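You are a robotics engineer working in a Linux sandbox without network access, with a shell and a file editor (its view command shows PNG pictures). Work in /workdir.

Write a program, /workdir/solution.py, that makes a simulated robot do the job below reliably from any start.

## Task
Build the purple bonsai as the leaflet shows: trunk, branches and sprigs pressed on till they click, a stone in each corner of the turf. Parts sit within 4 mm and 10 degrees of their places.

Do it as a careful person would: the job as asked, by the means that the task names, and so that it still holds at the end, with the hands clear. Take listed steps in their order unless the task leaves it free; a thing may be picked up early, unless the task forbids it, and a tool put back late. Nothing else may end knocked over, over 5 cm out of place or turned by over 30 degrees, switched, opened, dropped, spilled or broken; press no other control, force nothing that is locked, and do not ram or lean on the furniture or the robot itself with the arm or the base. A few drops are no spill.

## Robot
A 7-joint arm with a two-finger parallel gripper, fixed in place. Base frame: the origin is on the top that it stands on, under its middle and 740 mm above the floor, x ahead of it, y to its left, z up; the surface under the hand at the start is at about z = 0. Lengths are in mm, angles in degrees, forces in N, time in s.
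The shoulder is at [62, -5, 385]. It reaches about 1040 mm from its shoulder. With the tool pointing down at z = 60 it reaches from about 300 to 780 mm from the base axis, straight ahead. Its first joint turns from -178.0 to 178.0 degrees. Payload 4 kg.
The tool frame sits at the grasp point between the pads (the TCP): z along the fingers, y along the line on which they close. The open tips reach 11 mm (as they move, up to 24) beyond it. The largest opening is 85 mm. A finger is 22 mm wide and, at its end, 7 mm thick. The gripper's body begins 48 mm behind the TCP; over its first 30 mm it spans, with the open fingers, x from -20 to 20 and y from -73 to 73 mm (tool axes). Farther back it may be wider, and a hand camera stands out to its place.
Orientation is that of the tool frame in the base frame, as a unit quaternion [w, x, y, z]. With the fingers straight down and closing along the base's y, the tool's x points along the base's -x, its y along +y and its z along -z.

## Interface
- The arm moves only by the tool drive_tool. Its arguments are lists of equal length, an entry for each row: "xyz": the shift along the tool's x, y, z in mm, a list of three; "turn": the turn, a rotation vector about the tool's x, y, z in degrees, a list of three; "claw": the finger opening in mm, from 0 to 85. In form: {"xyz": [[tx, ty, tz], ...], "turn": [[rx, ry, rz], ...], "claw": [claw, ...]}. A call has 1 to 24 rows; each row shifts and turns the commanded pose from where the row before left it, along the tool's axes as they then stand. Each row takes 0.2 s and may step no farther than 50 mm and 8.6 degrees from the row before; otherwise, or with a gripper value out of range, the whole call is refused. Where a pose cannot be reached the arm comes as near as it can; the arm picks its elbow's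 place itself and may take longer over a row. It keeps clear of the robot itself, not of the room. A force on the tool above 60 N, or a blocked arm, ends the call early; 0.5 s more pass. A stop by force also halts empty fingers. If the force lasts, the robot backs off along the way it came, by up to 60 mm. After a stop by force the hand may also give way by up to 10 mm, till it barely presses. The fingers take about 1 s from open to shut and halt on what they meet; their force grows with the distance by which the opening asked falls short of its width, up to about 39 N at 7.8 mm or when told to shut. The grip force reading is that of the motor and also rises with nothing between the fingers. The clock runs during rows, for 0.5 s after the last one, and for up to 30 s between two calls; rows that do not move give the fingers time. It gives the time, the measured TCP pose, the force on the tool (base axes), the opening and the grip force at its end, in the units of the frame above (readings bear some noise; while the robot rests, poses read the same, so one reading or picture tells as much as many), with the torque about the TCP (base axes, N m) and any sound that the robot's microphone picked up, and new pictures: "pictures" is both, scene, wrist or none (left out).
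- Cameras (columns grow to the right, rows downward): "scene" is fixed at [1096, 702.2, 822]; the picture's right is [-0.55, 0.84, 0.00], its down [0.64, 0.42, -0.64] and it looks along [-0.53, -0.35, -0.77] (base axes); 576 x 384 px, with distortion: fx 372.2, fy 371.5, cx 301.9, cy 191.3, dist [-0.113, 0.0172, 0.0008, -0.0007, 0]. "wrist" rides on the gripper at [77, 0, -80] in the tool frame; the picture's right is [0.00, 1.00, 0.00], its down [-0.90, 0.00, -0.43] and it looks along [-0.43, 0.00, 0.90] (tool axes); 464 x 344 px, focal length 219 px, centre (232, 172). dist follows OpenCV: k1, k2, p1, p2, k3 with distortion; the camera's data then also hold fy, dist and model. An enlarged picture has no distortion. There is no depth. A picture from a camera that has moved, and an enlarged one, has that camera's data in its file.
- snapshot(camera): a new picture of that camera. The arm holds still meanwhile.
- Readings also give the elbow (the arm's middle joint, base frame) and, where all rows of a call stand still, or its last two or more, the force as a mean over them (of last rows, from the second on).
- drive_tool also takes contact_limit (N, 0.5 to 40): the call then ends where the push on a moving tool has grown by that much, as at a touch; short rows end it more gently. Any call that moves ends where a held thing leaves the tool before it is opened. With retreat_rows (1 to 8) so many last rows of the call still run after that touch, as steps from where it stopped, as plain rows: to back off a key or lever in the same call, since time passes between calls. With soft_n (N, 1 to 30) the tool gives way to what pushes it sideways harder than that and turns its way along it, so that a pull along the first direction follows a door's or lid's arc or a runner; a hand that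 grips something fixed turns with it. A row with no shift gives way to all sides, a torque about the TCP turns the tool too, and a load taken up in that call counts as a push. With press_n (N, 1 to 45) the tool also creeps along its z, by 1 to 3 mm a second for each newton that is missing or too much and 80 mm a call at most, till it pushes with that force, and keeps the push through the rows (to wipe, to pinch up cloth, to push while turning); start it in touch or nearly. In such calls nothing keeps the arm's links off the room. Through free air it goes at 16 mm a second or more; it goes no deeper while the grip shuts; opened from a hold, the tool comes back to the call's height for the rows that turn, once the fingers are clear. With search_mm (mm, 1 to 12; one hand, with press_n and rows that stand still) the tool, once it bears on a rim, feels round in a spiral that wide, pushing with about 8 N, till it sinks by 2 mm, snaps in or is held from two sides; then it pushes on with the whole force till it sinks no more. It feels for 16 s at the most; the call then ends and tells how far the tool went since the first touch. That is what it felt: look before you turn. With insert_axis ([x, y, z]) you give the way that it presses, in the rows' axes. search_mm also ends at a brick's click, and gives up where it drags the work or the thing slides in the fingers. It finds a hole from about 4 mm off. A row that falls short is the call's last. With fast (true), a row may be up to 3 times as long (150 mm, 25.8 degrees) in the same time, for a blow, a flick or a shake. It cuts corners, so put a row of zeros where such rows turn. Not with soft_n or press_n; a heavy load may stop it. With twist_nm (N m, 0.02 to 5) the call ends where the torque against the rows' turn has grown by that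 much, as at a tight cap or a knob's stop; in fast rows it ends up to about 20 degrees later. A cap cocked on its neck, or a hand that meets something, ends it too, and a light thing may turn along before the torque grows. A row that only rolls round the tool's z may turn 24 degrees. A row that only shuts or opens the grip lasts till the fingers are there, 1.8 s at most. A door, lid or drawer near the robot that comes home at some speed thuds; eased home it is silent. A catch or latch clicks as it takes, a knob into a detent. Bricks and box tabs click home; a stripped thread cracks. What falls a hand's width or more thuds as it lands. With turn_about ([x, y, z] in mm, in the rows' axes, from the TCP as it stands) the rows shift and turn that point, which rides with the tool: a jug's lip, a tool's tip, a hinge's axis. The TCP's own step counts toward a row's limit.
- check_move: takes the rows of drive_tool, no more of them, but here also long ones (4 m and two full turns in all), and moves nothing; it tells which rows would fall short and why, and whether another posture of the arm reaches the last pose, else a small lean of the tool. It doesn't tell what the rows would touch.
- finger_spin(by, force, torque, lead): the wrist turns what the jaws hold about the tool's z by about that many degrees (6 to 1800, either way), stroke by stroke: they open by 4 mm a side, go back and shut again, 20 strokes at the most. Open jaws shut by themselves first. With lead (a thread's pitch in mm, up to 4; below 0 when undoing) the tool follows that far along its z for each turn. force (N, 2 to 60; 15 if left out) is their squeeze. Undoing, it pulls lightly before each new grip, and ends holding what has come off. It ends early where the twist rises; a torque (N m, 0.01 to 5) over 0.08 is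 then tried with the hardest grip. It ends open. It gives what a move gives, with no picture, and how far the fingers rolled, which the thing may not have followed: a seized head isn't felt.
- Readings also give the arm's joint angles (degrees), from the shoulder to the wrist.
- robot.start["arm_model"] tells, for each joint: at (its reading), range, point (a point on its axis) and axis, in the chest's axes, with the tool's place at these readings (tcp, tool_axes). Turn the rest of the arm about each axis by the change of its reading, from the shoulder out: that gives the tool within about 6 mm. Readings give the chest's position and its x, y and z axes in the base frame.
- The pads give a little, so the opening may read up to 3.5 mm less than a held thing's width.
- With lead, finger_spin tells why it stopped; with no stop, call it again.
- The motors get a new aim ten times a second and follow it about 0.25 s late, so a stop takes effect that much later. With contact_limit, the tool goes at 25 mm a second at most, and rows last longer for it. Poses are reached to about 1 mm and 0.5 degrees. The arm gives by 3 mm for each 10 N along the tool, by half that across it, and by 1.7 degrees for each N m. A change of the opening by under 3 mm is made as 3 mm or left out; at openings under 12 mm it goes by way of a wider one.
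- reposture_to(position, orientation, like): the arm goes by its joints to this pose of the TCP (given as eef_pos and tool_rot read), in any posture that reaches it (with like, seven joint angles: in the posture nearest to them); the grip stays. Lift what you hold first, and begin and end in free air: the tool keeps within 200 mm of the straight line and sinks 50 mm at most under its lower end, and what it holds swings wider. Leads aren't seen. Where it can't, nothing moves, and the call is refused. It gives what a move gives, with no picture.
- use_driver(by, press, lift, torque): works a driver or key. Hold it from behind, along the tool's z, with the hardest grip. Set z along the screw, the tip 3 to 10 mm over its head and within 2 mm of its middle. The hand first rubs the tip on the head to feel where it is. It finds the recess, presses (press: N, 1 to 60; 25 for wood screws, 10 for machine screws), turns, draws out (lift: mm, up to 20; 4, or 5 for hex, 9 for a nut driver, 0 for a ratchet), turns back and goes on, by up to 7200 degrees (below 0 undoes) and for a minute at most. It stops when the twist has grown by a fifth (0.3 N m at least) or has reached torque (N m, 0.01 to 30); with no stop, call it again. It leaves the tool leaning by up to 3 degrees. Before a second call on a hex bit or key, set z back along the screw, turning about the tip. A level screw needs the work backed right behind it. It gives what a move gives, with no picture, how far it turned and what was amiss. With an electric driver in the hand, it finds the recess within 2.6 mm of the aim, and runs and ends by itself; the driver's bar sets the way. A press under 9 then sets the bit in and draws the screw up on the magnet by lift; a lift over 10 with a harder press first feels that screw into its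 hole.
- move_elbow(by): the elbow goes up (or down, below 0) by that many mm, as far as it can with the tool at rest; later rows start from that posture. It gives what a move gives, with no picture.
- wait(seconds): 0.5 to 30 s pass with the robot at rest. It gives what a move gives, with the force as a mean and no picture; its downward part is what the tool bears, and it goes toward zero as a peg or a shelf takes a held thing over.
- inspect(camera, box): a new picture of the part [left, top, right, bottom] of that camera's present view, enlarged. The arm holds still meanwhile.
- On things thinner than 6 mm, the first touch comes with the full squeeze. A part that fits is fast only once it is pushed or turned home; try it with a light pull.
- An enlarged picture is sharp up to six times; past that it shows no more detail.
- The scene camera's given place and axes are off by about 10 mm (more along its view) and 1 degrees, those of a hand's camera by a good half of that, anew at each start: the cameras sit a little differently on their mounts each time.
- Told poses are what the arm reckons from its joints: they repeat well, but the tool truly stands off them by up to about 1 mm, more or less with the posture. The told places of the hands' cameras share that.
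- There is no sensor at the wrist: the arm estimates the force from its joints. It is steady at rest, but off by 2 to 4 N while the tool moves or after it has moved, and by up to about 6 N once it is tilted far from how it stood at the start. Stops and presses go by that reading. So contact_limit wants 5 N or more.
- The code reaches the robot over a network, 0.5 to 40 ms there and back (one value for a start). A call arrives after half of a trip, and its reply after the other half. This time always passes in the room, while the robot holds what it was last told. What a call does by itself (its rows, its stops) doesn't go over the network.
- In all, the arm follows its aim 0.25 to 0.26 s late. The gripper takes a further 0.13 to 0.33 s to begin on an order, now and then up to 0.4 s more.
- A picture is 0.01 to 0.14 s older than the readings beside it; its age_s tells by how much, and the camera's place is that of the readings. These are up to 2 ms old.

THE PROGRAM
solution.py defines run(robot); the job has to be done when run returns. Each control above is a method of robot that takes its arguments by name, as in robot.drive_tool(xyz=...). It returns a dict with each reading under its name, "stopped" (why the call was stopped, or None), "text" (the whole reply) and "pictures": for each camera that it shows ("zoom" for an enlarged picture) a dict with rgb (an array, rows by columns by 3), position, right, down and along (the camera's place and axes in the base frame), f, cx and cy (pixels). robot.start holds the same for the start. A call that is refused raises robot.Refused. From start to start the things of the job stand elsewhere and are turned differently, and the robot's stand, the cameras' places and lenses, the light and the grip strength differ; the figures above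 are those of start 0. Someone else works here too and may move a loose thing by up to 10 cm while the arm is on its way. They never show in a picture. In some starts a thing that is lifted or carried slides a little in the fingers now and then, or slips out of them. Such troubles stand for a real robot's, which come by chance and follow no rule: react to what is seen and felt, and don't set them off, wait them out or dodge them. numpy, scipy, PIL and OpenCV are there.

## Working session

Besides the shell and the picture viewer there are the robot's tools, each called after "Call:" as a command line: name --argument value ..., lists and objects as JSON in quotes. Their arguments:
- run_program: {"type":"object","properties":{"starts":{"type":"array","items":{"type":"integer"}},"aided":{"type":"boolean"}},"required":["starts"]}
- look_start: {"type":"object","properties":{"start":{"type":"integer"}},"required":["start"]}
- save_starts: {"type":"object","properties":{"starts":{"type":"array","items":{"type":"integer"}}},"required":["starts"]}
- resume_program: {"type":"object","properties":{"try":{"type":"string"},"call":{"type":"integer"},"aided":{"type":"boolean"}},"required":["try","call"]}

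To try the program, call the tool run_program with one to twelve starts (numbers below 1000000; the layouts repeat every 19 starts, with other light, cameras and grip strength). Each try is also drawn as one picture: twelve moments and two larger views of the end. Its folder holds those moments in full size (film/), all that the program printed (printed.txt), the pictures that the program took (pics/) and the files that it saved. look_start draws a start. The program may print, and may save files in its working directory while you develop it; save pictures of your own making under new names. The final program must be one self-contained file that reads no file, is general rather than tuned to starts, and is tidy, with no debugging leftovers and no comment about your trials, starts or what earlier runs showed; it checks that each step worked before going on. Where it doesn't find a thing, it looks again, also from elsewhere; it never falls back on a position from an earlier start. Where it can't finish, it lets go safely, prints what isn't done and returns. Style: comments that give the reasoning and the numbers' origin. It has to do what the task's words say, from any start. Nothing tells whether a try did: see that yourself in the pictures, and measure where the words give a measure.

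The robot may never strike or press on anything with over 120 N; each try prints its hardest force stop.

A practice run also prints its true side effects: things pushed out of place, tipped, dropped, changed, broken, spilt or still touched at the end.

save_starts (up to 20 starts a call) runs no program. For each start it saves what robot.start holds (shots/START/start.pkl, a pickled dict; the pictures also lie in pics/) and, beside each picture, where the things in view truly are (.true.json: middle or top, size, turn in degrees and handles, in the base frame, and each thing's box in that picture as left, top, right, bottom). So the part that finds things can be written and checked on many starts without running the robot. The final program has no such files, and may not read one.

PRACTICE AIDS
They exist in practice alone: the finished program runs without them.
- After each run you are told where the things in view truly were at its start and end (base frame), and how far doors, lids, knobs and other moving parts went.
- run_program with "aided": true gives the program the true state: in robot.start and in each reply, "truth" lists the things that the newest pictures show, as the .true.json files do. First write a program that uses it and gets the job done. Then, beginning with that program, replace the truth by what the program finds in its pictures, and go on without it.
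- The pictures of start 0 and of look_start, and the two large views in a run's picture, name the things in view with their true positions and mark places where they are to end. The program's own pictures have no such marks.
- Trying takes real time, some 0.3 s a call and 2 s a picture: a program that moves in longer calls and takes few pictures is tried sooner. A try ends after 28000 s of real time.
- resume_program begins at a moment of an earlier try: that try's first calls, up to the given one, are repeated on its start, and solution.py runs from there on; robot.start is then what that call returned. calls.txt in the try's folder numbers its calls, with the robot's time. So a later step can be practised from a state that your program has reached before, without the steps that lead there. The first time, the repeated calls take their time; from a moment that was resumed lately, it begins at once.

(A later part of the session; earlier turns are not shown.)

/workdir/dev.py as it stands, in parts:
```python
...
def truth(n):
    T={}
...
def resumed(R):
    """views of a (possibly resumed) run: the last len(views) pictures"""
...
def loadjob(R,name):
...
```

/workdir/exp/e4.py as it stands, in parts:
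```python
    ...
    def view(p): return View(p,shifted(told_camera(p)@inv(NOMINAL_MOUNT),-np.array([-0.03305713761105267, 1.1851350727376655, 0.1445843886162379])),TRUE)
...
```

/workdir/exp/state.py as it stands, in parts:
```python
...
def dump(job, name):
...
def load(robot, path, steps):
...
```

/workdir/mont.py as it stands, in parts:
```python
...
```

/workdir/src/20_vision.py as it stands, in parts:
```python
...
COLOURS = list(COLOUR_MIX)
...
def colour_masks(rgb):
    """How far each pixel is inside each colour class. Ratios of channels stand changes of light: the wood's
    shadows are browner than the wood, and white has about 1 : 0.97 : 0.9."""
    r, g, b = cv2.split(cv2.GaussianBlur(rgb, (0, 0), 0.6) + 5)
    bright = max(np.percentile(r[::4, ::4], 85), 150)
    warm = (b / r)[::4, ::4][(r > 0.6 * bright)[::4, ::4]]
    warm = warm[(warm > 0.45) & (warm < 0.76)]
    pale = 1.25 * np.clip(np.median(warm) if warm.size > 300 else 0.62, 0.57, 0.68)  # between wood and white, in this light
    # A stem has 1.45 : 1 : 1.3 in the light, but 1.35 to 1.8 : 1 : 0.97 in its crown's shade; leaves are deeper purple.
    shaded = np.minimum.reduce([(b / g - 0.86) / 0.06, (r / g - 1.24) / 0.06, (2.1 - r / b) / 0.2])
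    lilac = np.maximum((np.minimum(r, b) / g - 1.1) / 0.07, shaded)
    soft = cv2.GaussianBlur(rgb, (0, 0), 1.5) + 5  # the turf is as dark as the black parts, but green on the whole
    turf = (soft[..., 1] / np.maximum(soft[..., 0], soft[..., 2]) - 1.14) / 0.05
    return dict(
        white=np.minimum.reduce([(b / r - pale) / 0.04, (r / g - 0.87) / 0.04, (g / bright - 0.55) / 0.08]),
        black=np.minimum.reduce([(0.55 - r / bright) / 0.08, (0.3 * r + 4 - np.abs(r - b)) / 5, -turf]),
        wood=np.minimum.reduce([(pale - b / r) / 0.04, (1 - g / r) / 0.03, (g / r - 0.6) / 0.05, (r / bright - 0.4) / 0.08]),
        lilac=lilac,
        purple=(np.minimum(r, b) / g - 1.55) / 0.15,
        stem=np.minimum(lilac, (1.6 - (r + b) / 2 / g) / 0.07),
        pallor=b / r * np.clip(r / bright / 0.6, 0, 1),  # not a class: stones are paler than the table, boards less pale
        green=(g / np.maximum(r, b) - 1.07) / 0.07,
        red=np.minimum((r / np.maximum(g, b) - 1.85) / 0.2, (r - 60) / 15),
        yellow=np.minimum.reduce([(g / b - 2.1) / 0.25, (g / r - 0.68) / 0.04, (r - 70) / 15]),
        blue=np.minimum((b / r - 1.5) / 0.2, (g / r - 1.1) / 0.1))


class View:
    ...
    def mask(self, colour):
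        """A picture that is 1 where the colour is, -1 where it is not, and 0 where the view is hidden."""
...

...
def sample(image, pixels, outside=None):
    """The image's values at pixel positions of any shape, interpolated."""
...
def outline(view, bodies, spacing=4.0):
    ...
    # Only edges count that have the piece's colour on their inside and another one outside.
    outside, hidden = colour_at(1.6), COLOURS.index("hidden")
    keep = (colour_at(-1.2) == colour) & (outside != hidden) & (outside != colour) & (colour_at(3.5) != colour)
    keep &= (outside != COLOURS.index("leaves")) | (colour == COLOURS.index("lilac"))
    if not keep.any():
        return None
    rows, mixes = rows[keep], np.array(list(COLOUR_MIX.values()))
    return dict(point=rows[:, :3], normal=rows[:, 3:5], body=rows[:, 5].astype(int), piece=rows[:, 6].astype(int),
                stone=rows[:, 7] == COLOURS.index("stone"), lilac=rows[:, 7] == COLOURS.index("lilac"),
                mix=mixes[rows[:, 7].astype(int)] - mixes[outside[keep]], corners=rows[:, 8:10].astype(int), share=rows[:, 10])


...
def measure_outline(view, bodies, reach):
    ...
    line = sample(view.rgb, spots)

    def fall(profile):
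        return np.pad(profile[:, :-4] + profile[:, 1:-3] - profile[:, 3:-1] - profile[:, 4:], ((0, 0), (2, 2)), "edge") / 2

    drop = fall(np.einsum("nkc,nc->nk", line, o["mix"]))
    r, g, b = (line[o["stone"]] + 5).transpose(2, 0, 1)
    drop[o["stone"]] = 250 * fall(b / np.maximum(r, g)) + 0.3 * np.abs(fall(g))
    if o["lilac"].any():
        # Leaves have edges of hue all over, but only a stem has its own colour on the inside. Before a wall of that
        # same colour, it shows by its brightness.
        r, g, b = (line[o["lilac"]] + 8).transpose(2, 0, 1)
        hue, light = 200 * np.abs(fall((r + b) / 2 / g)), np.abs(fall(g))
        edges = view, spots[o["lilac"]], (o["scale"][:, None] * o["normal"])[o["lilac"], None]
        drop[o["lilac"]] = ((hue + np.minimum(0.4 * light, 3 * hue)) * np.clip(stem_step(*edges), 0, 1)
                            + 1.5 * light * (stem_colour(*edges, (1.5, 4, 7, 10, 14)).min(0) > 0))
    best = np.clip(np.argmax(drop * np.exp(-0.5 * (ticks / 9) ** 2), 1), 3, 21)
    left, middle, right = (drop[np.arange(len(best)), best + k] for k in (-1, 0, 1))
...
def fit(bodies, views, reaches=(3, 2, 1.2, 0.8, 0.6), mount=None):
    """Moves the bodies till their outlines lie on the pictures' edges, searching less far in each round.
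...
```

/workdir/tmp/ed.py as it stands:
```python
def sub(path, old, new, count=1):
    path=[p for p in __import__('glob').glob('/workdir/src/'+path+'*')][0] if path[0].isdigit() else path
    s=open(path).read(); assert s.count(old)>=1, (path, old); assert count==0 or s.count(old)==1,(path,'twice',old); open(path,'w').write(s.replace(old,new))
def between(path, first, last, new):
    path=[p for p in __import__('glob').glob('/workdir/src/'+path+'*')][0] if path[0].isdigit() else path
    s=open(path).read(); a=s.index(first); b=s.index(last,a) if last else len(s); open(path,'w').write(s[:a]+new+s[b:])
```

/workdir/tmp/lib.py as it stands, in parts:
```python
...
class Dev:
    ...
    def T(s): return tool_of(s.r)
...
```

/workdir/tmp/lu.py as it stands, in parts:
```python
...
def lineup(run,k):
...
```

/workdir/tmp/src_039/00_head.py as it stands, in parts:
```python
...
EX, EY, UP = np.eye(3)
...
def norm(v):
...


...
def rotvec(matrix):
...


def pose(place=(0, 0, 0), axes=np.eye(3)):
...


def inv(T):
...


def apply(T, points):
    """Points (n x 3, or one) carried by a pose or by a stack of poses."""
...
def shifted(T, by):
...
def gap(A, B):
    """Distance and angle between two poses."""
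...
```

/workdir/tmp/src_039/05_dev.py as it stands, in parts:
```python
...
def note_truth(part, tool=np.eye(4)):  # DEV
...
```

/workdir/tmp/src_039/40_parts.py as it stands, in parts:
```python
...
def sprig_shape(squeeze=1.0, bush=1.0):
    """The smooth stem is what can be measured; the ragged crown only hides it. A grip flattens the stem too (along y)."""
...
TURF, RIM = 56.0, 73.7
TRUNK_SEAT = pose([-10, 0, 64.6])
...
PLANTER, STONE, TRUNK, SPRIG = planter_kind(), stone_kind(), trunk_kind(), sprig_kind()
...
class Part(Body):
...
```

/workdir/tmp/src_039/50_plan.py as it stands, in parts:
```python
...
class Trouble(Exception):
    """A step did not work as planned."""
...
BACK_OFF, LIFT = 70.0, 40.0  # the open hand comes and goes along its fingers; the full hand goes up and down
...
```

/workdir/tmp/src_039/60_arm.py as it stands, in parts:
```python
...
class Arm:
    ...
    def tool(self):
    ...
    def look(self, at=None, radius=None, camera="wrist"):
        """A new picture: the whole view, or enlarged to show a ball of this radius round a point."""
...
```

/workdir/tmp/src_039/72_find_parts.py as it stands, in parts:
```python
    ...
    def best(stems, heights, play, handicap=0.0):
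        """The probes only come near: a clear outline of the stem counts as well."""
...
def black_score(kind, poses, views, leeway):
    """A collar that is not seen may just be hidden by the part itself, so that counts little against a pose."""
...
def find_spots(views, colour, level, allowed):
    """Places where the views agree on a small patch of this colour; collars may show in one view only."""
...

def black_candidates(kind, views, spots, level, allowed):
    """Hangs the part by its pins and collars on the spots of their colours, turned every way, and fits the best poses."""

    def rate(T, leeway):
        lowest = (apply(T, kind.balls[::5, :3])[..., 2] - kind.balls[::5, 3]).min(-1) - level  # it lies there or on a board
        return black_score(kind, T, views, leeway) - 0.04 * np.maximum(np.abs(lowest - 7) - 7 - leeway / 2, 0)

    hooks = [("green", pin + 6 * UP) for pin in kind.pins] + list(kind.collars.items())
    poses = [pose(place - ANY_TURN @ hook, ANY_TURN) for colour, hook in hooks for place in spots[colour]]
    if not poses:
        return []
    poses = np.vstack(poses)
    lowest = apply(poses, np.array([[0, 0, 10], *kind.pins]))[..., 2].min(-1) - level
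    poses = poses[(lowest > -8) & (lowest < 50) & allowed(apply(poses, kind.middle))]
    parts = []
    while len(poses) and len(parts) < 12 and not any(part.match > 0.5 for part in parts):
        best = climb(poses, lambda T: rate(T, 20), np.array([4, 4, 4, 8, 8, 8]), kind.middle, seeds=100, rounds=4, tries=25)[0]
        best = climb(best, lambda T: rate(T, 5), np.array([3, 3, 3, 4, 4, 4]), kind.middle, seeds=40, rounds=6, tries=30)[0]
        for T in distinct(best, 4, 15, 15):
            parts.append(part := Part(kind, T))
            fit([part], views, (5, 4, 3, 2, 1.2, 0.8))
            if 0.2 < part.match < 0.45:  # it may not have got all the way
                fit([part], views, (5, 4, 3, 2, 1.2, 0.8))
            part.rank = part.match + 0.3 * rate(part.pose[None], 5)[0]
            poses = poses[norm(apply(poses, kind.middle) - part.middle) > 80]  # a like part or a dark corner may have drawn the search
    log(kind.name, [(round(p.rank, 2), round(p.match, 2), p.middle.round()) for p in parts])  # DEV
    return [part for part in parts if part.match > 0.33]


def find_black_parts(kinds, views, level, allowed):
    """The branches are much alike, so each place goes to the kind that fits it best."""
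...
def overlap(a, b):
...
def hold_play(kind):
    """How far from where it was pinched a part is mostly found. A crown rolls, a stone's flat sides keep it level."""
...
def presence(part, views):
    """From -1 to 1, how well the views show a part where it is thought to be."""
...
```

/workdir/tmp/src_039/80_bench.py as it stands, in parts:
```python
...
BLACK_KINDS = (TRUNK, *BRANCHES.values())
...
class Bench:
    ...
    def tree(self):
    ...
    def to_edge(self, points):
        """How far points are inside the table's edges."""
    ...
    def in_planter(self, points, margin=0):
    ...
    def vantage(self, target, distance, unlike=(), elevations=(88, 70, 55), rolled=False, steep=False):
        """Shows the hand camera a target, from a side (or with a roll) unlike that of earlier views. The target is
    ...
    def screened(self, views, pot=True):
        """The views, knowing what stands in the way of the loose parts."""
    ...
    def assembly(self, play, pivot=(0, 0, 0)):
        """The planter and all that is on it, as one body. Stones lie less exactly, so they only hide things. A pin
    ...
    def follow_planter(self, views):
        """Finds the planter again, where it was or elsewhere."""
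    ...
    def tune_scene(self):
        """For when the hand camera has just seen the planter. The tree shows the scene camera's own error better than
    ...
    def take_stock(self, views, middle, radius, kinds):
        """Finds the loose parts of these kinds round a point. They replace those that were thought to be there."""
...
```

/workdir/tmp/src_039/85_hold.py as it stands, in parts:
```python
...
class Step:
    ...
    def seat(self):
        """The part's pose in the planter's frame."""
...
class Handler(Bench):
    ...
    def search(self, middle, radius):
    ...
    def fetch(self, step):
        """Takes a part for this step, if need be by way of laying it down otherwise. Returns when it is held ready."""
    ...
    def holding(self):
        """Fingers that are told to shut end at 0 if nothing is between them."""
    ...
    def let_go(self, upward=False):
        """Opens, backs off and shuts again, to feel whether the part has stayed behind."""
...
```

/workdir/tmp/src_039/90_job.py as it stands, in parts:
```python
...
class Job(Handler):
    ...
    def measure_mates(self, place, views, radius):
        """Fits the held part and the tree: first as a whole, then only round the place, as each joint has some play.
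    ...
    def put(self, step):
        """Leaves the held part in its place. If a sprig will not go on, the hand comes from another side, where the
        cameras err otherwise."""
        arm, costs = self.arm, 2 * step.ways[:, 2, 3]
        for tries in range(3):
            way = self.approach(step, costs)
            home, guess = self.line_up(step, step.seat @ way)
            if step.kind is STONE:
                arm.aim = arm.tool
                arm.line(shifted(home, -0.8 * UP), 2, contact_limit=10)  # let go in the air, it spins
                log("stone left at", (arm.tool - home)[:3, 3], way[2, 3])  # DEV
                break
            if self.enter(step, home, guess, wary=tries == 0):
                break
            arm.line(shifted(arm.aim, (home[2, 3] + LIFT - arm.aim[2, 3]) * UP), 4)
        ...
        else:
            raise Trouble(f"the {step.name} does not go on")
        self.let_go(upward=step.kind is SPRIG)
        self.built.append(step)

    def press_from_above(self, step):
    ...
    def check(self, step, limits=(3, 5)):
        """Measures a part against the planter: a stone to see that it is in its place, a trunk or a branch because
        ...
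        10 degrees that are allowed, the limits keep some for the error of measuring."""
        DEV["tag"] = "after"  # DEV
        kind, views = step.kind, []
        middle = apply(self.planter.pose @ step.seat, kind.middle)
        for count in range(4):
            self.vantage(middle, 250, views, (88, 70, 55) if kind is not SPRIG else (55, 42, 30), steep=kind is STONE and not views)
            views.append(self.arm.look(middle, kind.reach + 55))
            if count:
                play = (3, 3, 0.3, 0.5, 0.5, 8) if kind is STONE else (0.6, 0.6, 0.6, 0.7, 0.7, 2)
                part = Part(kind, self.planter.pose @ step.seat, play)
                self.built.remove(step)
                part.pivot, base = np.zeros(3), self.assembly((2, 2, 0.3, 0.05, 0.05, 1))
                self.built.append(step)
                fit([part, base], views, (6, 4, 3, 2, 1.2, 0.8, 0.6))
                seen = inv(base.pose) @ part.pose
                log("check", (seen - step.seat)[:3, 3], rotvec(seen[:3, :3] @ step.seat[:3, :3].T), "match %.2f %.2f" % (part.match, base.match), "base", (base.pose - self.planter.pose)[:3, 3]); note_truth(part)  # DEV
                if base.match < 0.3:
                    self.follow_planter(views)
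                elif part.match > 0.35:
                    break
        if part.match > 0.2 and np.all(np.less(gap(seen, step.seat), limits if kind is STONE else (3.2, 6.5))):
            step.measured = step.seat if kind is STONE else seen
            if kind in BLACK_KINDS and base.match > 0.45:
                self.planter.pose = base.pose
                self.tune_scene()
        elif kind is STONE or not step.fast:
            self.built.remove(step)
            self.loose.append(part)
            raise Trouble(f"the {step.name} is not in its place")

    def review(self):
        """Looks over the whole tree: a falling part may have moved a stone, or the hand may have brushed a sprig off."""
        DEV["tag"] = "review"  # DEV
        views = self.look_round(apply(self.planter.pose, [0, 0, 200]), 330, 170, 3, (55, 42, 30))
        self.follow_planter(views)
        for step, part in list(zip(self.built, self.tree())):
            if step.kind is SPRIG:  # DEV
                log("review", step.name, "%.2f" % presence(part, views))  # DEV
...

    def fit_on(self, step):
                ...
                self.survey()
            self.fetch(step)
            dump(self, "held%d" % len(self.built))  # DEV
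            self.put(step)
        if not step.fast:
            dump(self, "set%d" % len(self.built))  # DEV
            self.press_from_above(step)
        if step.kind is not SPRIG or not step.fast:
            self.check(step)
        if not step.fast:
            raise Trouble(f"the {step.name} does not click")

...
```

```bash
cd /workdir && cat > tmp/t43.py <<'EOF'
import sys; sys.path.insert(0,'/workdir')
from dev import *
import re
for R in sorted(glob.glob('/workdir/runs/03[78]_*'))[int(sys.argv[1])::2]:
    name=os.path.basename(R); V=resumed(name); L=open(R+'/log.txt').read().splitlines(); pics=[]
    for l in L:
        m=re.search(r'picture (\d+) after',l)
        if m: pics.append(int(m[1]))
        if 'STATE done4' in l: break
    job,steps=loadjob(name,'done4'); views=[V[p] for p in pics[-2:]]; job.built.remove(steps[4]); T=job.planter.pose@steps[4].seat
    inner=job.screened(views,pot=False); allowed=lambda p: job.in_planter(p,40)
    spots={c:find_spots(inner,c,TURF,allowed) for c in ('green','red','yellow','blue')}
    hooks=dict(TRUNK.collars,green=TRUNK.pins[0]+6*UP)
    d={c:[int(norm(s-apply(T,hooks[c]))) for s in spots[c]] for c in spots}
    p=Part(TRUNK,T); fit([p],inner,(5,4,3,2,1.2,.8))
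    C=black_candidates(TRUNK,inner,spots,TURF,allowed)
    print(name,d,'true: score %.2f %.2f match %.2f'%(black_score(TRUNK,T[None],inner,20)[0],black_score(TRUNK,T[None],inner,5)[0],p.match),[(np.round(gap(c.pose,T)),'%.2f %.2f'%(black_score(TRUNK,c.pose[None],inner,5)[0],c.match)) for c in C],flush=True)
EOF
(python tmp/t43.py 0 > tmp/o0.txt 2>&1 & python tmp/t43.py 1 > tmp/o1.txt 2>&1; wait); cat tmp/o0.txt tmp/o1.txt
```

```text
037_start53 {'green': [114, 201, 109, 123, 109], 'red': [12, 68, 98], 'yellow': [21], 'blue': [142, 121]} true: score 2.82 2.21 match 0.57 [(array([ 1., 17.]), '2.58 0.35')]
037_start61 {'green': [183, 195, 189, 179, 179, 186, 187, 195, 209, 123, 181], 'red': [13], 'yellow': [200, 99], 'blue': [161, 112]} true: score 2.53 2.02 match 0.59 []
037_start70 {'green': [179, 186, 193, 208, 179, 176, 110, 122, 123, 138, 86], 'red': [15, 69, 107], 'yellow': [21, 198], 'blue': [123, 152]} true: score 2.68 2.19 match 0.53 [(array([2., 1.]), '2.33 0.48')]
038_start62 {'green': [181, 198, 210, 177, 159, 182, 181, 181, 194, 179, 178], 'red': [14, 103], 'yellow': [13, 12], 'blue': [23]} true: score 2.70 2.17 match 0.55 []
038_start76 {'green': [179, 160, 135, 103, 121, 106, 86], 'red': [11, 69, 101], 'yellow': [26, 111, 188], 'blue': [121]} true: score 2.68 2.19 match 0.59 [(array([4., 2.]), '2.26 0.43')]
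038_start79 {'green': [191, 182, 119, 204, 186, 193, 127, 90], 'red': [26], 'yellow': [82, 88, 15], 'blue': [12, 89, 107]} true: score 2.37 1.86 match 0.49 []
037_start56 {'green': [181, 194, 109, 200, 207, 108], 'red': [26], 'yellow': [28], 'blue': [18, 92]} true: score 2.69 1.87 match 0.49 [(array([7., 5.]), '2.49 0.35')]
037_start67 {'green': [208, 183, 192, 199, 115, 125, 159], 'red': [19, 137], 'yellow': [11, 22, 187], 'blue': [198, 116]} true: score 2.75 2.14 match 0.57 [(array([6., 8.]), '2.77 0.34')]
037_start73 {'green': [179, 186, 193, 170, 179, 202, 199, 156, 123, 104, 130], 'red': [12, 70, 116], 'yellow': [26, 36, 112], 'blue': [122]} true: score 2.68 2.19 match 0.50 [(array([13.,  9.]), '2.51 0.34')]
038_start72 {'green': [110, 183, 203, 111, 118, 126, 111], 'red': [71, 99], 'yellow': [23, 134, 89], 'blue': [143, 123]} true: score 2.82 2.23 match 0.58 [(array([1., 1.]), '2.29 0.53')]
038_start78 {'green': [208, 186, 111, 114, 182, 200, 124, 91], 'red': [15, 70, 99], 'yellow': [22, 74, 49], 'blue': [138, 123]} true: score 2.80 2.21 match 0.56 [(array([8., 3.]), '2.60 0.34')]
038_start89 {'green': [184, 189, 180, 191, 173, 179, 179, 186, 188, 195, 108, 91, 210], 'red': [13, 102], 'yellow': [98], 'blue': [147, 112]} true: score 2.70 1.95 match 0.51 []
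```

```bash
cd /workdir && cat > tmp/e1.py <<'EOF'
from ed import *
sub('20','''        green=(g / np.maximum(r, b) - 1.07) / 0.07,
''','''        green=(g / np.maximum(r, b) - 1.07) / 0.07,
        turf=turf,
''')
sub('20','''                stone=rows[:, 7] == COLOURS.index("stone"), lilac=rows[:, 7] == COLOURS.index("lilac"),
''','''                **{name: rows[:, 7] == COLOURS.index(name) for name in ("black", "stone", "lilac")},
''')
sub('20','''    if o["lilac"].any():
''','''    rows = o["black"] | o["stone"]  # the turf's blades have edges all over, but a part has no turf just inside its own
    inside = spots[rows] - (np.maximum(2.5 * o["scale"], 3.5)[:, None] * o["normal"])[rows, None]
    drop[rows] *= 1 - np.maximum(sample(view.mask("turf"), inside, 0), 0)
    if o["lilac"].any():
''')
EOF
cd tmp && python e1.py && cd .. && (python tmp/t43.py 0 > tmp/o0.txt 2>&1 & python tmp/t43.py 1 > tmp/o1.txt 2>&1; wait); cat tmp/o0.txt tmp/o1.txt | sed 's/{.*}//'
cat > tmp/s40.py <<'EOF'
import sys,re,collections,numpy as np
D=collections.defaultdict(list)
for l in sys.stdin:
    if l[:5] not in('THERE','absen'): print(l,end=''); continue
    x=[float(v) for v in re.findall(r'-?\d+\.?\d*(?:e-?\d+)?',l.split('match')[1])]; D[l[:13]].append(x)
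np.set_printoptions(precision=2,suppress=True,linewidth=150)
for k in sorted(D,key=lambda k:k[7:]+k[:6]):
    a=np.array(D[k]); print(k,len(a),'match',np.percentile(a[:,0],[0,50,100]),'pres',np.percentile(a[:,-1],[0,50,100]))
EOF
(python tmp/t40.py 0 > tmp/o0.txt 2>&1 & python tmp/t40.py 1 > tmp/o1.txt 2>&1; wait); cat tmp/o0.txt tmp/o1.txt | python tmp/s40.py
```

```text
037_start53  true: score 2.82 2.21 match 0.58 [(array([ 1., 16.]), '2.60 0.33')]
037_start61  true: score 2.53 2.02 match 0.60 []
037_start70  true: score 2.68 2.19 match 0.52 [(array([3., 1.]), '2.34 0.46')]
038_start62  true: score 2.70 2.17 match 0.56 [(array([9., 3.]), '2.62 0.34')]
038_start76  true: score 2.68 2.19 match 0.59 [(array([4., 2.]), '2.27 0.45')]
038_start79  true: score 2.37 1.86 match 0.48 []
037_start56  true: score 2.69 1.87 match 0.49 [(array([6., 5.]), '2.45 0.35')]
037_start67  true: score 2.75 2.14 match 0.57 [(array([5., 7.]), '2.57 0.36')]
037_start73  true: score 2.68 2.19 match 0.50 []
038_start72  true: score 2.82 2.23 match 0.59 [(array([1., 1.]), '2.27 0.58')]
038_start78  true: score 2.80 2.21 match 0.57 [(array([5., 1.]), '2.47 0.37')]
038_start89  true: score 2.70 1.95 match 0.50 []
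THERE  forked 12 match [0.56 0.61 0.67] pres [0.57 0.9  0.99]
absent forked 11 match [0.02 0.1  0.14] pres [-0.91 -0.47 -0.35]
THERE  long b 12 match [0.62 0.7  0.73] pres [0.86 0.9  1.  ]
absent long b 12 match [0.04 0.08 0.12] pres [-0.9  -0.63 -0.07]
THERE  short  11 match [0.58 0.65 0.74] pres [0.95 0.98 1.  ]
absent short  12 match [0.   0.12 0.2 ] pres [-0.34 -0.13  0.07]
THERE  stone  48 match [0.46 0.81 0.91] pres [0.37 1.1  1.33]
absent stone  24 match [0.05 0.11 0.17] pres [-0.51 -0.38 -0.27]
THERE  trunk  12 match [0.44 0.52 0.58] pres [0.95 0.99 1.  ]
absent trunk  12 match [0.12 0.21 0.33] pres [-0.1   0.15  0.27]
```

```bash
cd /workdir && cat > tmp/e1.py <<'EOF'
from ed import *
sub('72','''            parts.append(part := Part(kind, T))
            fit([part], views, (5, 4, 3, 2, 1.2, 0.8))
            if 0.2 < part.match < 0.45:  # it may not have got all the way
                fit([part], views, (5, 4, 3, 2, 1.2, 0.8))
''','''            parts.append(part := settle(Part(kind, T), views))
''')
sub('72','''def black_candidates(''','''def settle(part, views):
    """Fits a black part. A collar that shows one side only may have drawn the search 10 mm off, so a fair fit is
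    tried again with a longer reach."""
    fit([part], views, (5, 4, 3, 2, 1.2, 0.8))
    for reach in (5, 10, 10):
        if 0.2 < part.match < 0.45:
            trial = copy(part)
            fit([trial], views, (*np.linspace(reach, 3, reach - 2), 2, 1.2, 0.8))
            part = trial if trial.match > part.match - 0.03 else part
    return part


def black_candidates(''')
EOF
cd tmp && python e1.py && cd .. && (python tmp/t41.py 0 > tmp/o0.txt 2>&1 & python tmp/t41.py 1 > tmp/o1.txt 2>&1; wait); cat tmp/o0.txt tmp/o1.txt
```

```text
037_start53 [(array([313.1,  78.5]), np.float64(0.43))] 2.0 s
037_start61 [(array([0.2, 0.1]), np.float64(0.59))] 2.9 s
037_start70 [(array([0.5, 0.8]), np.float64(0.51))] 2.5 s
038_start62 [(array([1.5, 0.1]), np.float64(0.57))] 2.1 s
038_start76 [(array([0.4, 0.4]), np.float64(0.59))] 3.0 s
038_start79 [(array([0.6, 0.3]), np.float64(0.5))] 3.4 s
037_start56 [(array([1.6, 0.6]), np.float64(0.49))] 3.4 s
037_start67 [(array([0.5, 1. ]), np.float64(0.54))] 2.4 s
037_start73 [(array([128.4, 171.5]), np.float64(0.35))] 1.7 s
038_start72 [(array([0.9, 0.7]), np.float64(0.58))] 2.2 s
038_start78 [(array([1. , 0.6]), np.float64(0.57))] 2.6 s
038_start89 [(array([131.7, 152.3]), np.float64(0.35))] 2.2 s
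```

```bash
cd /workdir && cat > tmp/e1.py <<'EOF'
from ed import *
between('72','def find_black_parts','def overlap','''def find_black_parts(kinds, views, level, allowed):
    spots = {colour: find_spots(views, colour, level, allowed) for colour in {"green"}.union(*(kind.collars for kind in kinds))}
    return [part for kind in kinds for part in black_candidates(kind, views, spots, level, allowed)]


def share_out(candidates):
    """The branches are much alike, so each place goes to the kind that fits it best."""
    found = []
    for part in sorted(candidates, key=lambda part: -part.rank):
        if all(other.kind is not part.kind and not overlap(part, other) for other in found):
            found.append(part)
    return found


''')
between('80','        for some, level in [(outer, 0)]','        def outdated','''        wanted, black = [kind for kind in BLACK_KINDS if kind in kinds and all(part.kind is not kind for part in elsewhere)], []
        for some, level in [(outer, 0), (inner, TURF)][:1 + turf_too] if wanted else ():
            black += find_black_parts(wanted, some, level, lambda p: (self.to_edge(p) > 0) & (norm((p - middle)[:, :2]) < radius + 60)
                                      & (self.in_planter(p, 40) | (level == 0)))
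        found, black = ([part for part in parts if not any(overlap(part, other) for other in self.tree())] for parts in (found, black))
        found += share_out(black)

''')
EOF
cd tmp && python e1.py && cd .. && (python tmp/t41.py 0 > tmp/o0.txt 2>&1 & python tmp/t41.py 1 > tmp/o1.txt 2>&1; wait); cat tmp/o0.txt tmp/o1.txt; sed -n '/def take_stock/,$p' src/80_bench.py
```

```text
037_start53 [(array([0.7, 0.6]), np.float64(0.58))] 3.2 s
037_start61 [(array([0.2, 0.1]), np.float64(0.59))] 2.8 s
037_start70 [(array([0.5, 0.8]), np.float64(0.51))] 2.5 s
038_start62 [(array([1.5, 0.1]), np.float64(0.57))] 2.1 s
038_start76 [(array([0.4, 0.4]), np.float64(0.59))] 2.9 s
038_start79 [(array([0.6, 0.3]), np.float64(0.5))] 3.0 s
037_start56 [(array([1.6, 0.6]), np.float64(0.49))] 3.4 s
037_start67 [(array([0.5, 1. ]), np.float64(0.54))] 2.3 s
037_start73 [(array([3.3, 1.1]), np.float64(0.49))] 3.1 s
038_start72 [(array([0.9, 0.7]), np.float64(0.58))] 2.2 s
038_start78 [(array([1. , 0.6]), np.float64(0.57))] 2.4 s
038_start89 [(array([3.3, 0.4]), np.float64(0.5))] 2.7 s
    def take_stock(self, views, middle, radius, kinds):
        """Finds the loose parts of these kinds round a point. They replace those that were thought to be there."""
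        places, inside = self.places(middle, radius)
        outer, inner = self.screened(views), self.screened(views, pot=False)
        found, turf_too = [], bool(self.counted and inside.any())  # it is bare at first
        for kind, finder in ((SPRIG, find_sprigs), (STONE, find_stones)):
            if kind in kinds:
                found += finder(outer, places[~inside]) + (finder(inner, places[inside]) if turf_too else [])
        elsewhere = self.built + [part for part in self.loose if norm((part.middle - middle)[:2]) > radius + 60]
        wanted, black = [kind for kind in BLACK_KINDS if kind in kinds and all(part.kind is not kind for part in elsewhere)], []
        for some, level in [(outer, 0), (inner, TURF)][:1 + turf_too] if wanted else ():
            black += find_black_parts(wanted, some, level, lambda p: (self.to_edge(p) > 0) & (norm((p - middle)[:, :2]) < radius + 60)
                                      & (self.in_planter(p, 40) | (level == 0)))
        found, black = ([part for part in parts if not any(overlap(part, other) for other in self.tree())] for parts in (found, black))
        found += share_out(black)

        def outdated(old):
            in_sight = sum(view.probe("open", ring(old.middle, 12, 6)).min() > 0.5 for view in outer) >= 2
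            return (any(new.kind is old.kind and (old.kind in BLACK_KINDS or new.is_at(old)) for new in found)
                    or old.kind in kinds and in_sight and norm((old.middle - middle)[:2]) < radius - 25)

        self.loose = [old for old in self.loose if not outdated(old)] + found
        for part in found:
            part.views = inner if part.middle[2] > TURF else outer
        log("stock", [(p.kind.name[:5], *p.middle.round().astype(int).tolist(), round(float(angle_between(p.pose[:3, 2], UP)))) for p in found], len(self.loose))  # DEV
        return found
```

```bash
cd /workdir && cat > tmp/t44.py <<'EOF'
import sys; sys.path.insert(0,'/workdir')
from dev import *
import re
out={}
for R in sorted(glob.glob('/workdir/runs/03[78]_*')):
    name=os.path.basename(R); V=resumed(name)
    for f in glob.glob(R+'/lineup*.pkl'):
        n=int(re.search(r'lineup(\d+)',f)[1]); S=pickle.load(open(f,'rb'))
        job,steps=loadjob(name,'bench'); by={s.name:s for s in steps}; step=by[S['step']]
        for nm,m in S['built']: by[nm].measured=m; job.built.append(by[nm])
        job.planter.pose=S['planter']; k=step.kind
        job.held=h=Part(k,S['held'],hold_play(k)); h.held=True; h.pivot=S['pivot']
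        if k is SPRIG: h.shape=sprig_shape(min(S['opening']/40,1))
        t,d=job.measure_mates(S['place'],[V[n],V[n+1]],{SPRIG:30,STONE:70}.get(k,60))
        home=t.pose@S['place']@inv(h.pose)
        out[name,n]=(k.name,apply(home@S['held'],[0,0,0]),t.match,h.match,d)
pickle.dump(out,open(sys.argv[1],'wb'))
EOF
(SRC=tmp/src_039 python tmp/t44.py tmp/l_old.pkl & python tmp/t44.py tmp/l_new.pkl; wait); python - <<'EOF'
import pickle,numpy as np,collections
np.set_printoptions(precision=2,suppress=True)
a=pickle.load(open('/workdir/tmp/l_old.pkl','rb')); b=pickle.load(open('/workdir/tmp/l_new.pkl','rb')); D=collections.defaultdict(list)
for k in a:
    d=np.linalg.norm(a[k][1]-b[k][1]); D[a[k][0]].append((d,b[k][2]-a[k][2],b[k][3]-a[k][3]))
    if d>0.8: print(k,a[k],b[k])
for k,v in D.items(): print(k,len(v),np.percentile(np.array(v),[0,50,90,100],axis=0).T.ravel())
EOF
```

```text
sprig 117 [ 0.    0.    0.03  0.41 -0.03  0.    0.01  0.02 -0.14  0.    0.    0.03]
stone 50 [ 0.    0.02  0.08  0.11 -0.03  0.    0.01  0.02 -0.09  0.    0.02  0.07]
trunk 12 [ 0.01  0.06  0.28  0.36 -0.    0.    0.    0.   -0.02  0.    0.01  0.02]
forked branch 12 [ 0.01  0.05  0.12  0.41 -0.01  0.    0.01  0.01 -0.03 -0.    0.01  0.02]
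long branch 12 [ 0.01  0.04  0.08  0.25 -0.05 -0.01  0.01  0.02 -0.01  0.    0.01  0.02]
short branch 11 [ 0.02  0.04  0.09  0.25 -0.01 -0.    0.01  0.01 -0.01 -0.    0.02  0.02]
```

```bash
cd /workdir && cat > tmp/t45.py <<'EOF'
import sys; sys.path.insert(0,'/workdir')
from dev import *
import re
# the first survey's black parts and stones, with the turf searched too
for R in sorted(glob.glob('/workdir/runs/03[78]_*'))[int(sys.argv[1])::2]:
    name=os.path.basename(R); V=resumed(name); job,steps=loadjob(name,'bench'); old=list(job.loose); job.loose=[]
    first=next(k for k,t in enumerate(V.tags) if t=='locate')
    views=[V[k+1] for k in range(1,first) if V.tags[k] in('cal','near','far')]
    for v in views: v.pose=v.tool@job.arm.mount
    for k in range(first):
        if V.tags[k]=='scene' and V.tags[k-1]=='scene': V[k+1].pose=job.arm.scene.pose; views.append(V[k+1])
    job.counted=int(sys.argv[2]); t=time.time()
    f=job.take_stock(views,apply(job.table,[0,300,0]),800,[STONE,*BLACK_KINDS])
    s=''
    for o in old:
        if o.kind is not SPRIG:
            c=[p for p in f if p.kind is o.kind]; p=min(c,key=lambda p:norm(p.middle-o.middle),default=None)
            s+=' '+o.kind.name[:2]+(':-' if p is None else ':%.0f/%.0f(%.2f)'%(norm(p.middle-o.middle),gap(p.pose,o.pose)[1],p.match))
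    print(name,len(f),s,'%.0f s'%(time.time()-t),flush=True)
EOF
(python tmp/t45.py 0 18 > tmp/o0.txt 2>&1 & python tmp/t45.py 1 18 > tmp/o1.txt 2>&1; wait); cat tmp/o0.txt tmp/o1.txt
```

```text
Still running in the background as job /tmp/bash_jobs.1000/f14b91fcd93b (pid 18043).
```

```bash
cd /workdir && python - <<'EOF'
import glob,re,collections
D=collections.defaultdict(list)
for f in sorted(glob.glob('runs/03[678]_*/log.txt')):
    cur=None; last=None
    for l in open(f):
        m=re.search(r'===== (\w+)',l)
        if m:
            if cur and last is not None: D[cur].append(last)
            cur=m[1]; last=None
        m=re.search(r'touch at \[\s*(\S+)\s+(\S+)\s+(\S+?)\s*\]',l)
        if m: last=float(m[3])
for k,v in D.items(): print(k,sorted(v) if len(v)<40 else sorted(v)[::8])
EOF
grep -n "pressed" runs/038_start62/log.txt | sed -n 1,14p
```

```text
trunk [-0.9, 1.3, 1.5, 1.5, 1.6, 1.7, 1.8, 1.8, 1.8, 2.6, 4.2, 16.4]
long [0.6, 1.2, 1.8, 1.9, 1.9, 2.0, 2.1, 2.5, 2.5, 2.6, 2.8, 2.8]
forked [0.4, 0.5, 1.0, 1.3, 1.4, 1.7, 1.7, 2.1, 2.4, 2.6, 3.3, 3.4]
sprig [-1.4, -0.0, 0.9, 1.4, 1.8, 2.3, 9.0, 9.4, 9.6, 9.8, 9.9, 10.1, 10.3, 11.8]
short [0.1, 1.4, 1.5, 1.6, 1.7, 1.7, 1.9, 1.9, 2.3, 10.1, 11.2]
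876: 619 pressed 9 5.1 [0. 0. 0.]
878: 621 pressed 13 4.9 [ 0.  -0.2  0. ]
880: 623 pressed 17 3.9 [-0.3 -0.2  0. ]
1047: 742 pressed 9 4.7 [0. 0. 0.]
1049: 744 pressed 13 4.6 [-0.4  0.   0. ]
1051: 747 pressed 17 4.5 [-1.2  0.7  0. ]
1053: 749 pressed 22 3.4 [-2.1  0.8  0. ]
1230: 883 pressed 9 4.3 [0. 0. 0.]
1232: 885 pressed 13 4.1 [-0.6  0.5  0. ]
1234: 887 pressed 17 3.3 [-1.1  1.   0. ]
1358: 961 pressed 9 2.7 [0. 0. 0.]
1360: 963 pressed 13 1.4 [-0.7  0.3  0. ]
1566:1115 pressed 9 3.2 [0. 0. 0.]
2002:1461 pressed 9 2.6 [0. 0. 0.]
```

```bash
cat /tmp/bash_jobs.1000/f14b91fcd93b/stdout /tmp/bash_jobs.1000/f14b91fcd93b/stderr
```

```text
037_start53 10  st:0/0(0.98) st:0/0(0.96) st:0/0(0.93) st:0/0(0.88) st:0/0(0.34) fo:0/0(0.85) lo:0/0(0.88) sh:0/0(0.84) tr:0/0(0.77) 102 s
037_start61 9  st:0/0(0.84) st:0/0(0.76) st:0/0(0.88) st:0/0(0.92) sh:0/0(0.89) lo:0/0(0.92) fo:0/0(0.81) tr:0/0(0.75) 85 s
037_start70 10  st:0/0(0.80) st:0/0(0.71) st:0/1(0.87) st:1/11(0.78) lo:0/0(0.89) fo:0/0(0.79) sh:0/0(0.80) tr:0/0(0.73) 93 s
038_start62 11  st:0/0(0.59) st:0/0(0.70) st:0/0(0.51) st:0/0(0.71) lo:1/1(0.79) fo:0/1(0.72) sh:1/0(0.72) tr:1/2(0.53) 107 s
038_start76 10  st:0/0(1.00) st:0/0(0.97) st:0/1(0.87) st:1/8(0.71) sh:0/0(0.84) fo:0/0(0.82) lo:0/0(0.86) tr:3/3(0.64) 149 s
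038_start79 11  st:0/0(0.92) st:0/0(0.89) st:0/1(0.82) st:0/0(0.93) fo:0/0(0.81) sh:0/0(0.88) lo:0/0(0.86) tr:3/4(0.59) 100 s
037_start56 9  st:0/0(0.73) st:0/0(0.88) st:0/0(0.90) st:0/0(0.90) fo:0/0(0.70) lo:0/0(0.84) sh:0/1(0.75) tr:2/2(0.54) 106 s
037_start67 11  st:0/0(0.85) st:0/0(0.88) st:0/0(0.81) st:0/0(0.80) sh:0/0(0.80) fo:0/1(0.71) lo:0/0(0.80) tr:0/0(0.72) 98 s
037_start73 9  st:0/0(0.86) st:0/0(0.78) st:0/0(0.89) st:0/0(0.91) fo:0/0(0.67) tr:1/1(0.48) lo:0/2(0.70) sh:1/1(0.65) 133 s
038_start72 10  st:0/0(0.96) st:0/0(0.62) st:0/0(0.81) st:0/0(0.90) fo:0/0(0.82) lo:0/0(0.89) tr:0/0(0.74) sh:0/0(0.74) 102 s
038_start78 11  st:0/0(0.98) st:0/0(0.96) st:0/0(0.89) st:0/0(0.86) fo:0/0(0.83) lo:0/0(0.79) sh:0/0(0.81) tr:2/2(0.47) 116 s
038_start89 13  st:0/0(0.83) st:0/0(0.81) st:0/0(0.42) st:0/51(0.64) st:0/0(0.33) st:0/0(0.50) st:0/0(0.51) lo:0/0(0.85) fo:0/0(0.75) sh:0/0(0.76) tr:1/1(0.69) 92 s
```

```bash
cd /workdir && cat > tmp/e1.py <<'EOF'
from ed import *
between('80','        wanted, black = ','        def outdated','''        black = []
        for some, level in [(outer, 0), (inner, TURF)][:1 + turf_too]:
            settled = elsewhere + [part for part in share_out(black) if part.match > 0.5]
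            wanted = [kind for kind in BLACK_KINDS if kind in kinds and all(part.kind is not kind for part in settled)]
            black += find_black_parts(wanted, some, level, lambda p: (self.to_edge(p) > 0) & (norm((p - middle)[:, :2]) < radius + 60)
                                      & (self.in_planter(p, 40) | (level == 0))) if wanted else []
        found, black = ([part for part in parts if not any(overlap(part, other) for other in self.tree())] for parts in (found, black))
        found += share_out(black)

''')
EOF
cd tmp && python e1.py && cd .. && cat > tmp/t46.py <<'EOF'
import sys; sys.path.insert(0,'/workdir')
from dev import *
for R in sorted(glob.glob('/workdir/runs/03[78]_*'))[int(sys.argv[1])::2]:
    name=os.path.basename(R); V=resumed(name); job,steps=loadjob(name,'bench'); old=list(job.loose); job.loose=[]
    first=next(k for k,t in enumerate(V.tags) if t=='locate')
    views=[V[k+1] for k in range(1,first) if V.tags[k] in('near','far')]
    for v in views: v.pose=v.tool@job.arm.mount
    for k in range(first):
        if V.tags[k]=='scene' and V.tags[k-1]=='scene': V[k+1].pose=job.arm.scene.pose; views.append(V[k+1])
    job.counted=18; t=time.time()
    f=job.take_stock(views,apply(job.table,[0,300,0]),800,[STONE])
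    T=[np.array(t['centre']) for t in truth(int(name.split('start')[1])) if 'stone' in t['name']]
    print(name,' '.join(('ok' if min(norm(p.middle-t) for t in T)<12 else 'IN%s'%apply(inv(job.planter.pose),p.middle)[:2].round() if job.in_planter(p.middle) else 'OUT')+':%.2f/%d'%(p.match,p.seen) for p in f),flush=True)
EOF
(python tmp/t46.py 0 > tmp/o0.txt 2>&1 & python tmp/t46.py 1 > tmp/o1.txt 2>&1; wait); cat tmp/o0.txt tmp/o1.txt
```

```text
037_start53 ok:0.91/44 ok:0.91/44 ok:0.78/45 ok:0.78/40 OUT:0.33/30 IN[97. 53.]:0.47/47 IN[20. 57.]:0.44/39
037_start61 ok:0.81/47 ok:0.85/40 ok:0.56/41 ok:0.64/36
037_start70 ok:0.71/38 ok:0.78/32 ok:0.78/45 ok:0.84/32
038_start62 ok:0.69/42 ok:0.52/29 ok:0.88/42 ok:0.67/42 IN[97. 55.]:0.42/38
038_start76 ok:0.91/44 ok:0.85/40 ok:0.34/41 ok:0.75/28 IN[98. 58.]:0.48/33 IN[-9. -5.]:0.57/40 IN[-16.  56.]:0.35/43
038_start79 ok:0.82/50 ok:0.84/51 ok:0.86/37 ok:1.00/13 IN[ 99. -49.]:0.40/35
037_start56 ok:0.88/49 ok:0.90/48 ok:0.70/23 ok:0.91/22 IN[-13.   3.]:0.48/46
037_start67 ok:0.83/48 ok:0.82/34 ok:0.82/38 ok:0.57/23 IN[-11.  -9.]:0.41/41 IN[ 99. -56.]:0.38/50 IN[-16.   7.]:0.32/50
037_start73 ok:0.90/41 ok:0.49/41 ok:0.85/52 ok:0.74/31 IN[-10.  -3.]:0.46/39
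038_start72 ok:0.95/41 ok:0.72/46 ok:0.64/39 ok:0.91/22 IN[-14.  -6.]:0.43/47 IN[98. 57.]:0.43/44
038_start78 ok:0.63/35 ok:0.97/39 ok:0.50/20 ok:0.77/35 IN[-97.  53.]:0.33/49 IN[-15.   4.]:0.43/51 IN[98. 58.]:0.43/49
038_start89 ok:0.88/43 ok:0.90/31 ok:0.80/41 ok:0.64/39 IN[-98.  54.]:0.28/58 IN[-9. -7.]:0.57/42
```

```bash
cd /workdir && cat > tmp/e1.py <<'EOF'
from ed import *
sub('80','''        found += share_out(black)
''','''        found = [part for part in found if not self.is_phantom(part)] + share_out(black)
''')
sub('80','''    def take_stock(''','''    def is_phantom(self, part):
        """The rim's corners and the steel peg look like stones, but no stone's middle gets within 10 mm of them."""
        place = apply(inv(self.planter.pose), part.middle)[:2]
        clear = np.all(np.abs(place) < [95, 51]) and norm(place - TRUNK_SEAT[:2, 3]) > 17
        return part.kind is STONE and self.in_planter(part.middle) and not clear

    def take_stock(''')
between('90','        DEV["tag"] = "after"','    def review','''        DEV["tag"] = "after"  # DEV
        kind, views = step.kind, []
        middle = apply(self.planter.pose @ step.seat, kind.middle)
        play = (3, 3, 0.3, 0.5, 0.5, 8) if kind is STONE else (0.6, 0.6, 0.6, 0.7, 0.7, 2) if step.fast else (1, 1, 4, 2, 2, 2)
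        for count in range(4):
            self.vantage(middle, 250, views, (88, 70, 55) if kind is not SPRIG else (55, 42, 30), steep=kind is STONE and not views)
            views.append(self.arm.look(middle, kind.reach + 55))
            if count:
                part = Part(kind, self.planter.pose @ step.seat, play)
                self.built.remove(step)
                part.pivot, base = np.zeros(3), self.assembly((2, 2, 0.3, 0.05, 0.05, 1))
                part.views = self.screened(views, pot=False)
                self.built.append(step)
                fit([part, base], views, (6, 4, 3, 2, 1.2, 0.8, 0.6))
                seen = inv(base.pose) @ part.pose
                log("check", (seen - step.seat)[:3, 3], rotvec(seen[:3, :3] @ step.seat[:3, :3].T), "match %.2f %.2f" % (part.match, base.match), "presence %.2f" % presence(part, part.views), "base", (base.pose - self.planter.pose)[:3, 3]); note_truth(part)  # DEV
                if base.match < 0.3:
                    self.follow_planter(views)
                elif part.match > 0.4:
                    break
        if not step.fast:  # till it is pressed, it may stand some way up its peg
            seen = shifted(seen, -np.clip((seen - step.seat)[2, 3], 0, step.depth / 2) * UP)
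        placed = np.all(np.less(gap(seen, step.seat), limits if kind is STONE else (3.2, 6.5)))
        if placed and (part.match > 0.35 or part.match > 0.2 and presence(part, part.views) > 0.4):
            if step.fast and kind in BLACK_KINDS:
                step.measured = seen
                if base.match > 0.45:
                    self.planter.pose = base.pose
                    self.tune_scene()
        elif kind is STONE or not step.fast or kind is SPRIG and presence(part, part.views) < -0.2:
            self.built.remove(step)
            step.fast = kind is STONE
            self.loose.append(Part(kind, part.pose))
            raise Trouble(f"the {step.name} is not in its place")

''')
between('90','            self.fetch(step)\n','        if not step.fast:\n            dump','''            self.fetch(step)
            dump(self, "held%d" % len(self.built))  # DEV
            try:
                self.put(step)
            except Trouble:
                if not self.slipped_over(step):
                    raise
                self.release(step)  # it may well have dropped onto its peg, and the hand has to keep clear of it there
                self.check(step)
''')
sub('90','''        self.let_go(upward=step.kind is SPRIG)
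        self.built.append(step)
''','''        self.release(step)

    def release(self, step):
        self.let_go(upward=step.kind is SPRIG)
        self.built.append(step)

    def slipped_over(self, step):
        """Whether the fingers have lost a part right over its peg."""
        if self.held is None or step.kind is STONE or self.holding():
            return False
        off = (self.arm.tool @ self.held.pose - self.planter.pose @ step.seat)[:3, 3]
        return norm(off[:2]) < 15 and off[2] < LIFT + 10
''')
EOF
cd tmp && python e1.py && cd .. && sed -n '/def check/,/def left/p' src/90_job.py
```

```text
    def check(self, step, limits=(3, 5)):
        """Measures a part against the planter: a stone to see that it is in its place, a trunk or a branch because
        its turn matters for the parts that go on it. What is not there counts as loose again. Of the 4 mm and
        10 degrees that are allowed, the limits keep some for the error of measuring."""
        DEV["tag"] = "after"  # DEV
        kind, views = step.kind, []
        middle = apply(self.planter.pose @ step.seat, kind.middle)
        play = (3, 3, 0.3, 0.5, 0.5, 8) if kind is STONE else (0.6, 0.6, 0.6, 0.7, 0.7, 2) if step.fast else (1, 1, 4, 2, 2, 2)
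        for count in range(4):
            self.vantage(middle, 250, views, (88, 70, 55) if kind is not SPRIG else (55, 42, 30), steep=kind is STONE and not views)
            views.append(self.arm.look(middle, kind.reach + 55))
            if count:
                part = Part(kind, self.planter.pose @ step.seat, play)
                self.built.remove(step)
                part.pivot, base = np.zeros(3), self.assembly((2, 2, 0.3, 0.05, 0.05, 1))
                part.views = self.screened(views, pot=False)
                self.built.append(step)
                fit([part, base], views, (6, 4, 3, 2, 1.2, 0.8, 0.6))
                seen = inv(base.pose) @ part.pose
                log("check", (seen - step.seat)[:3, 3], rotvec(seen[:3, :3] @ step.seat[:3, :3].T), "match %.2f %.2f" % (part.match, base.match), "presence %.2f" % presence(part, part.views), "base", (base.pose - self.planter.pose)[:3, 3]); note_truth(part)  # DEV
                if base.match < 0.3:
                    self.follow_planter(views)
                elif part.match > 0.4:
                    break
        if not step.fast:  # till it is pressed, it may stand some way up its peg
            seen = shifted(seen, -np.clip((seen - step.seat)[2, 3], 0, step.depth / 2) * UP)
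        placed = np.all(np.less(gap(seen, step.seat), limits if kind is STONE else (3.2, 6.5)))
        if placed and (part.match > 0.35 or part.match > 0.2 and presence(part, part.views) > 0.4):
            if step.fast and kind in BLACK_KINDS:
                step.measured = seen
                if base.match > 0.45:
                    self.planter.pose = base.pose
                    self.tune_scene()
        elif kind is STONE or not step.fast or kind is SPRIG and presence(part, part.views) < -0.2:
            self.built.remove(step)
            step.fast = kind is STONE
            self.loose.append(Part(kind, part.pose))
            raise Trouble(f"the {step.name} is not in its place")

    def review(self):
        """Looks over the whole tree: a falling part may have moved a stone, or the hand may have brushed a sprig off."""
        DEV["tag"] = "review"  # DEV
        views = self.look_round(apply(self.planter.pose, [0, 0, 200]), 330, 170, 3, (55, 42, 30))
        self.follow_planter(views)
        for step, part in list(zip(self.built, self.tree())):
            if step.kind is SPRIG:  # DEV
                log("review", step.name, "%.2f" % presence(part, views))  # DEV
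            if step.kind is STONE or step.kind is SPRIG and presence(part, views) < 0.3:
                self.attempt(self.check, step, (3.8, 8.5), tries=1)

    def fit_on(self, step):
        """Does what is left to do of a step."""
        if step not in self.built:
            if self.stock_in_doubt or len(self.loose) + len(self.built) < min(self.counted, PART_COUNT):
                self.survey()
            self.fetch(step)
            dump(self, "held%d" % len(self.built))  # DEV
            try:
                self.put(step)
            except Trouble:
                if not self.slipped_over(step):
                    raise
                self.release(step)  # it may well have dropped onto its peg, and the hand has to keep clear of it there
                self.check(step)
        if not step.fast:
            dump(self, "set%d" % len(self.built))  # DEV
            self.press_from_above(step)
        if step.kind is not SPRIG or not step.fast:
            self.check(step)
        if not step.fast:
            raise Trouble(f"the {step.name} does not click")

    def attempt(self, action, *arguments, tries=6):
        """Tries an action till it works, putting right what goes wrong in between."""
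        for _ in range(tries):
            try:
                self.recover()
                return action(*arguments)
            except FAULTS:
                trouble = sys.exc_info()[1]; log("TROUBLE", trouble); isinstance(trouble, Trouble) or log(traceback.format_exc())  # DEV
                self.surveyed and dump(self, "trouble%d" % self.mishaps)  # DEV
                self.mishaps += 1
                if self.mishaps >= PATIENCE:
                    raise

    def left(self, steps):
```

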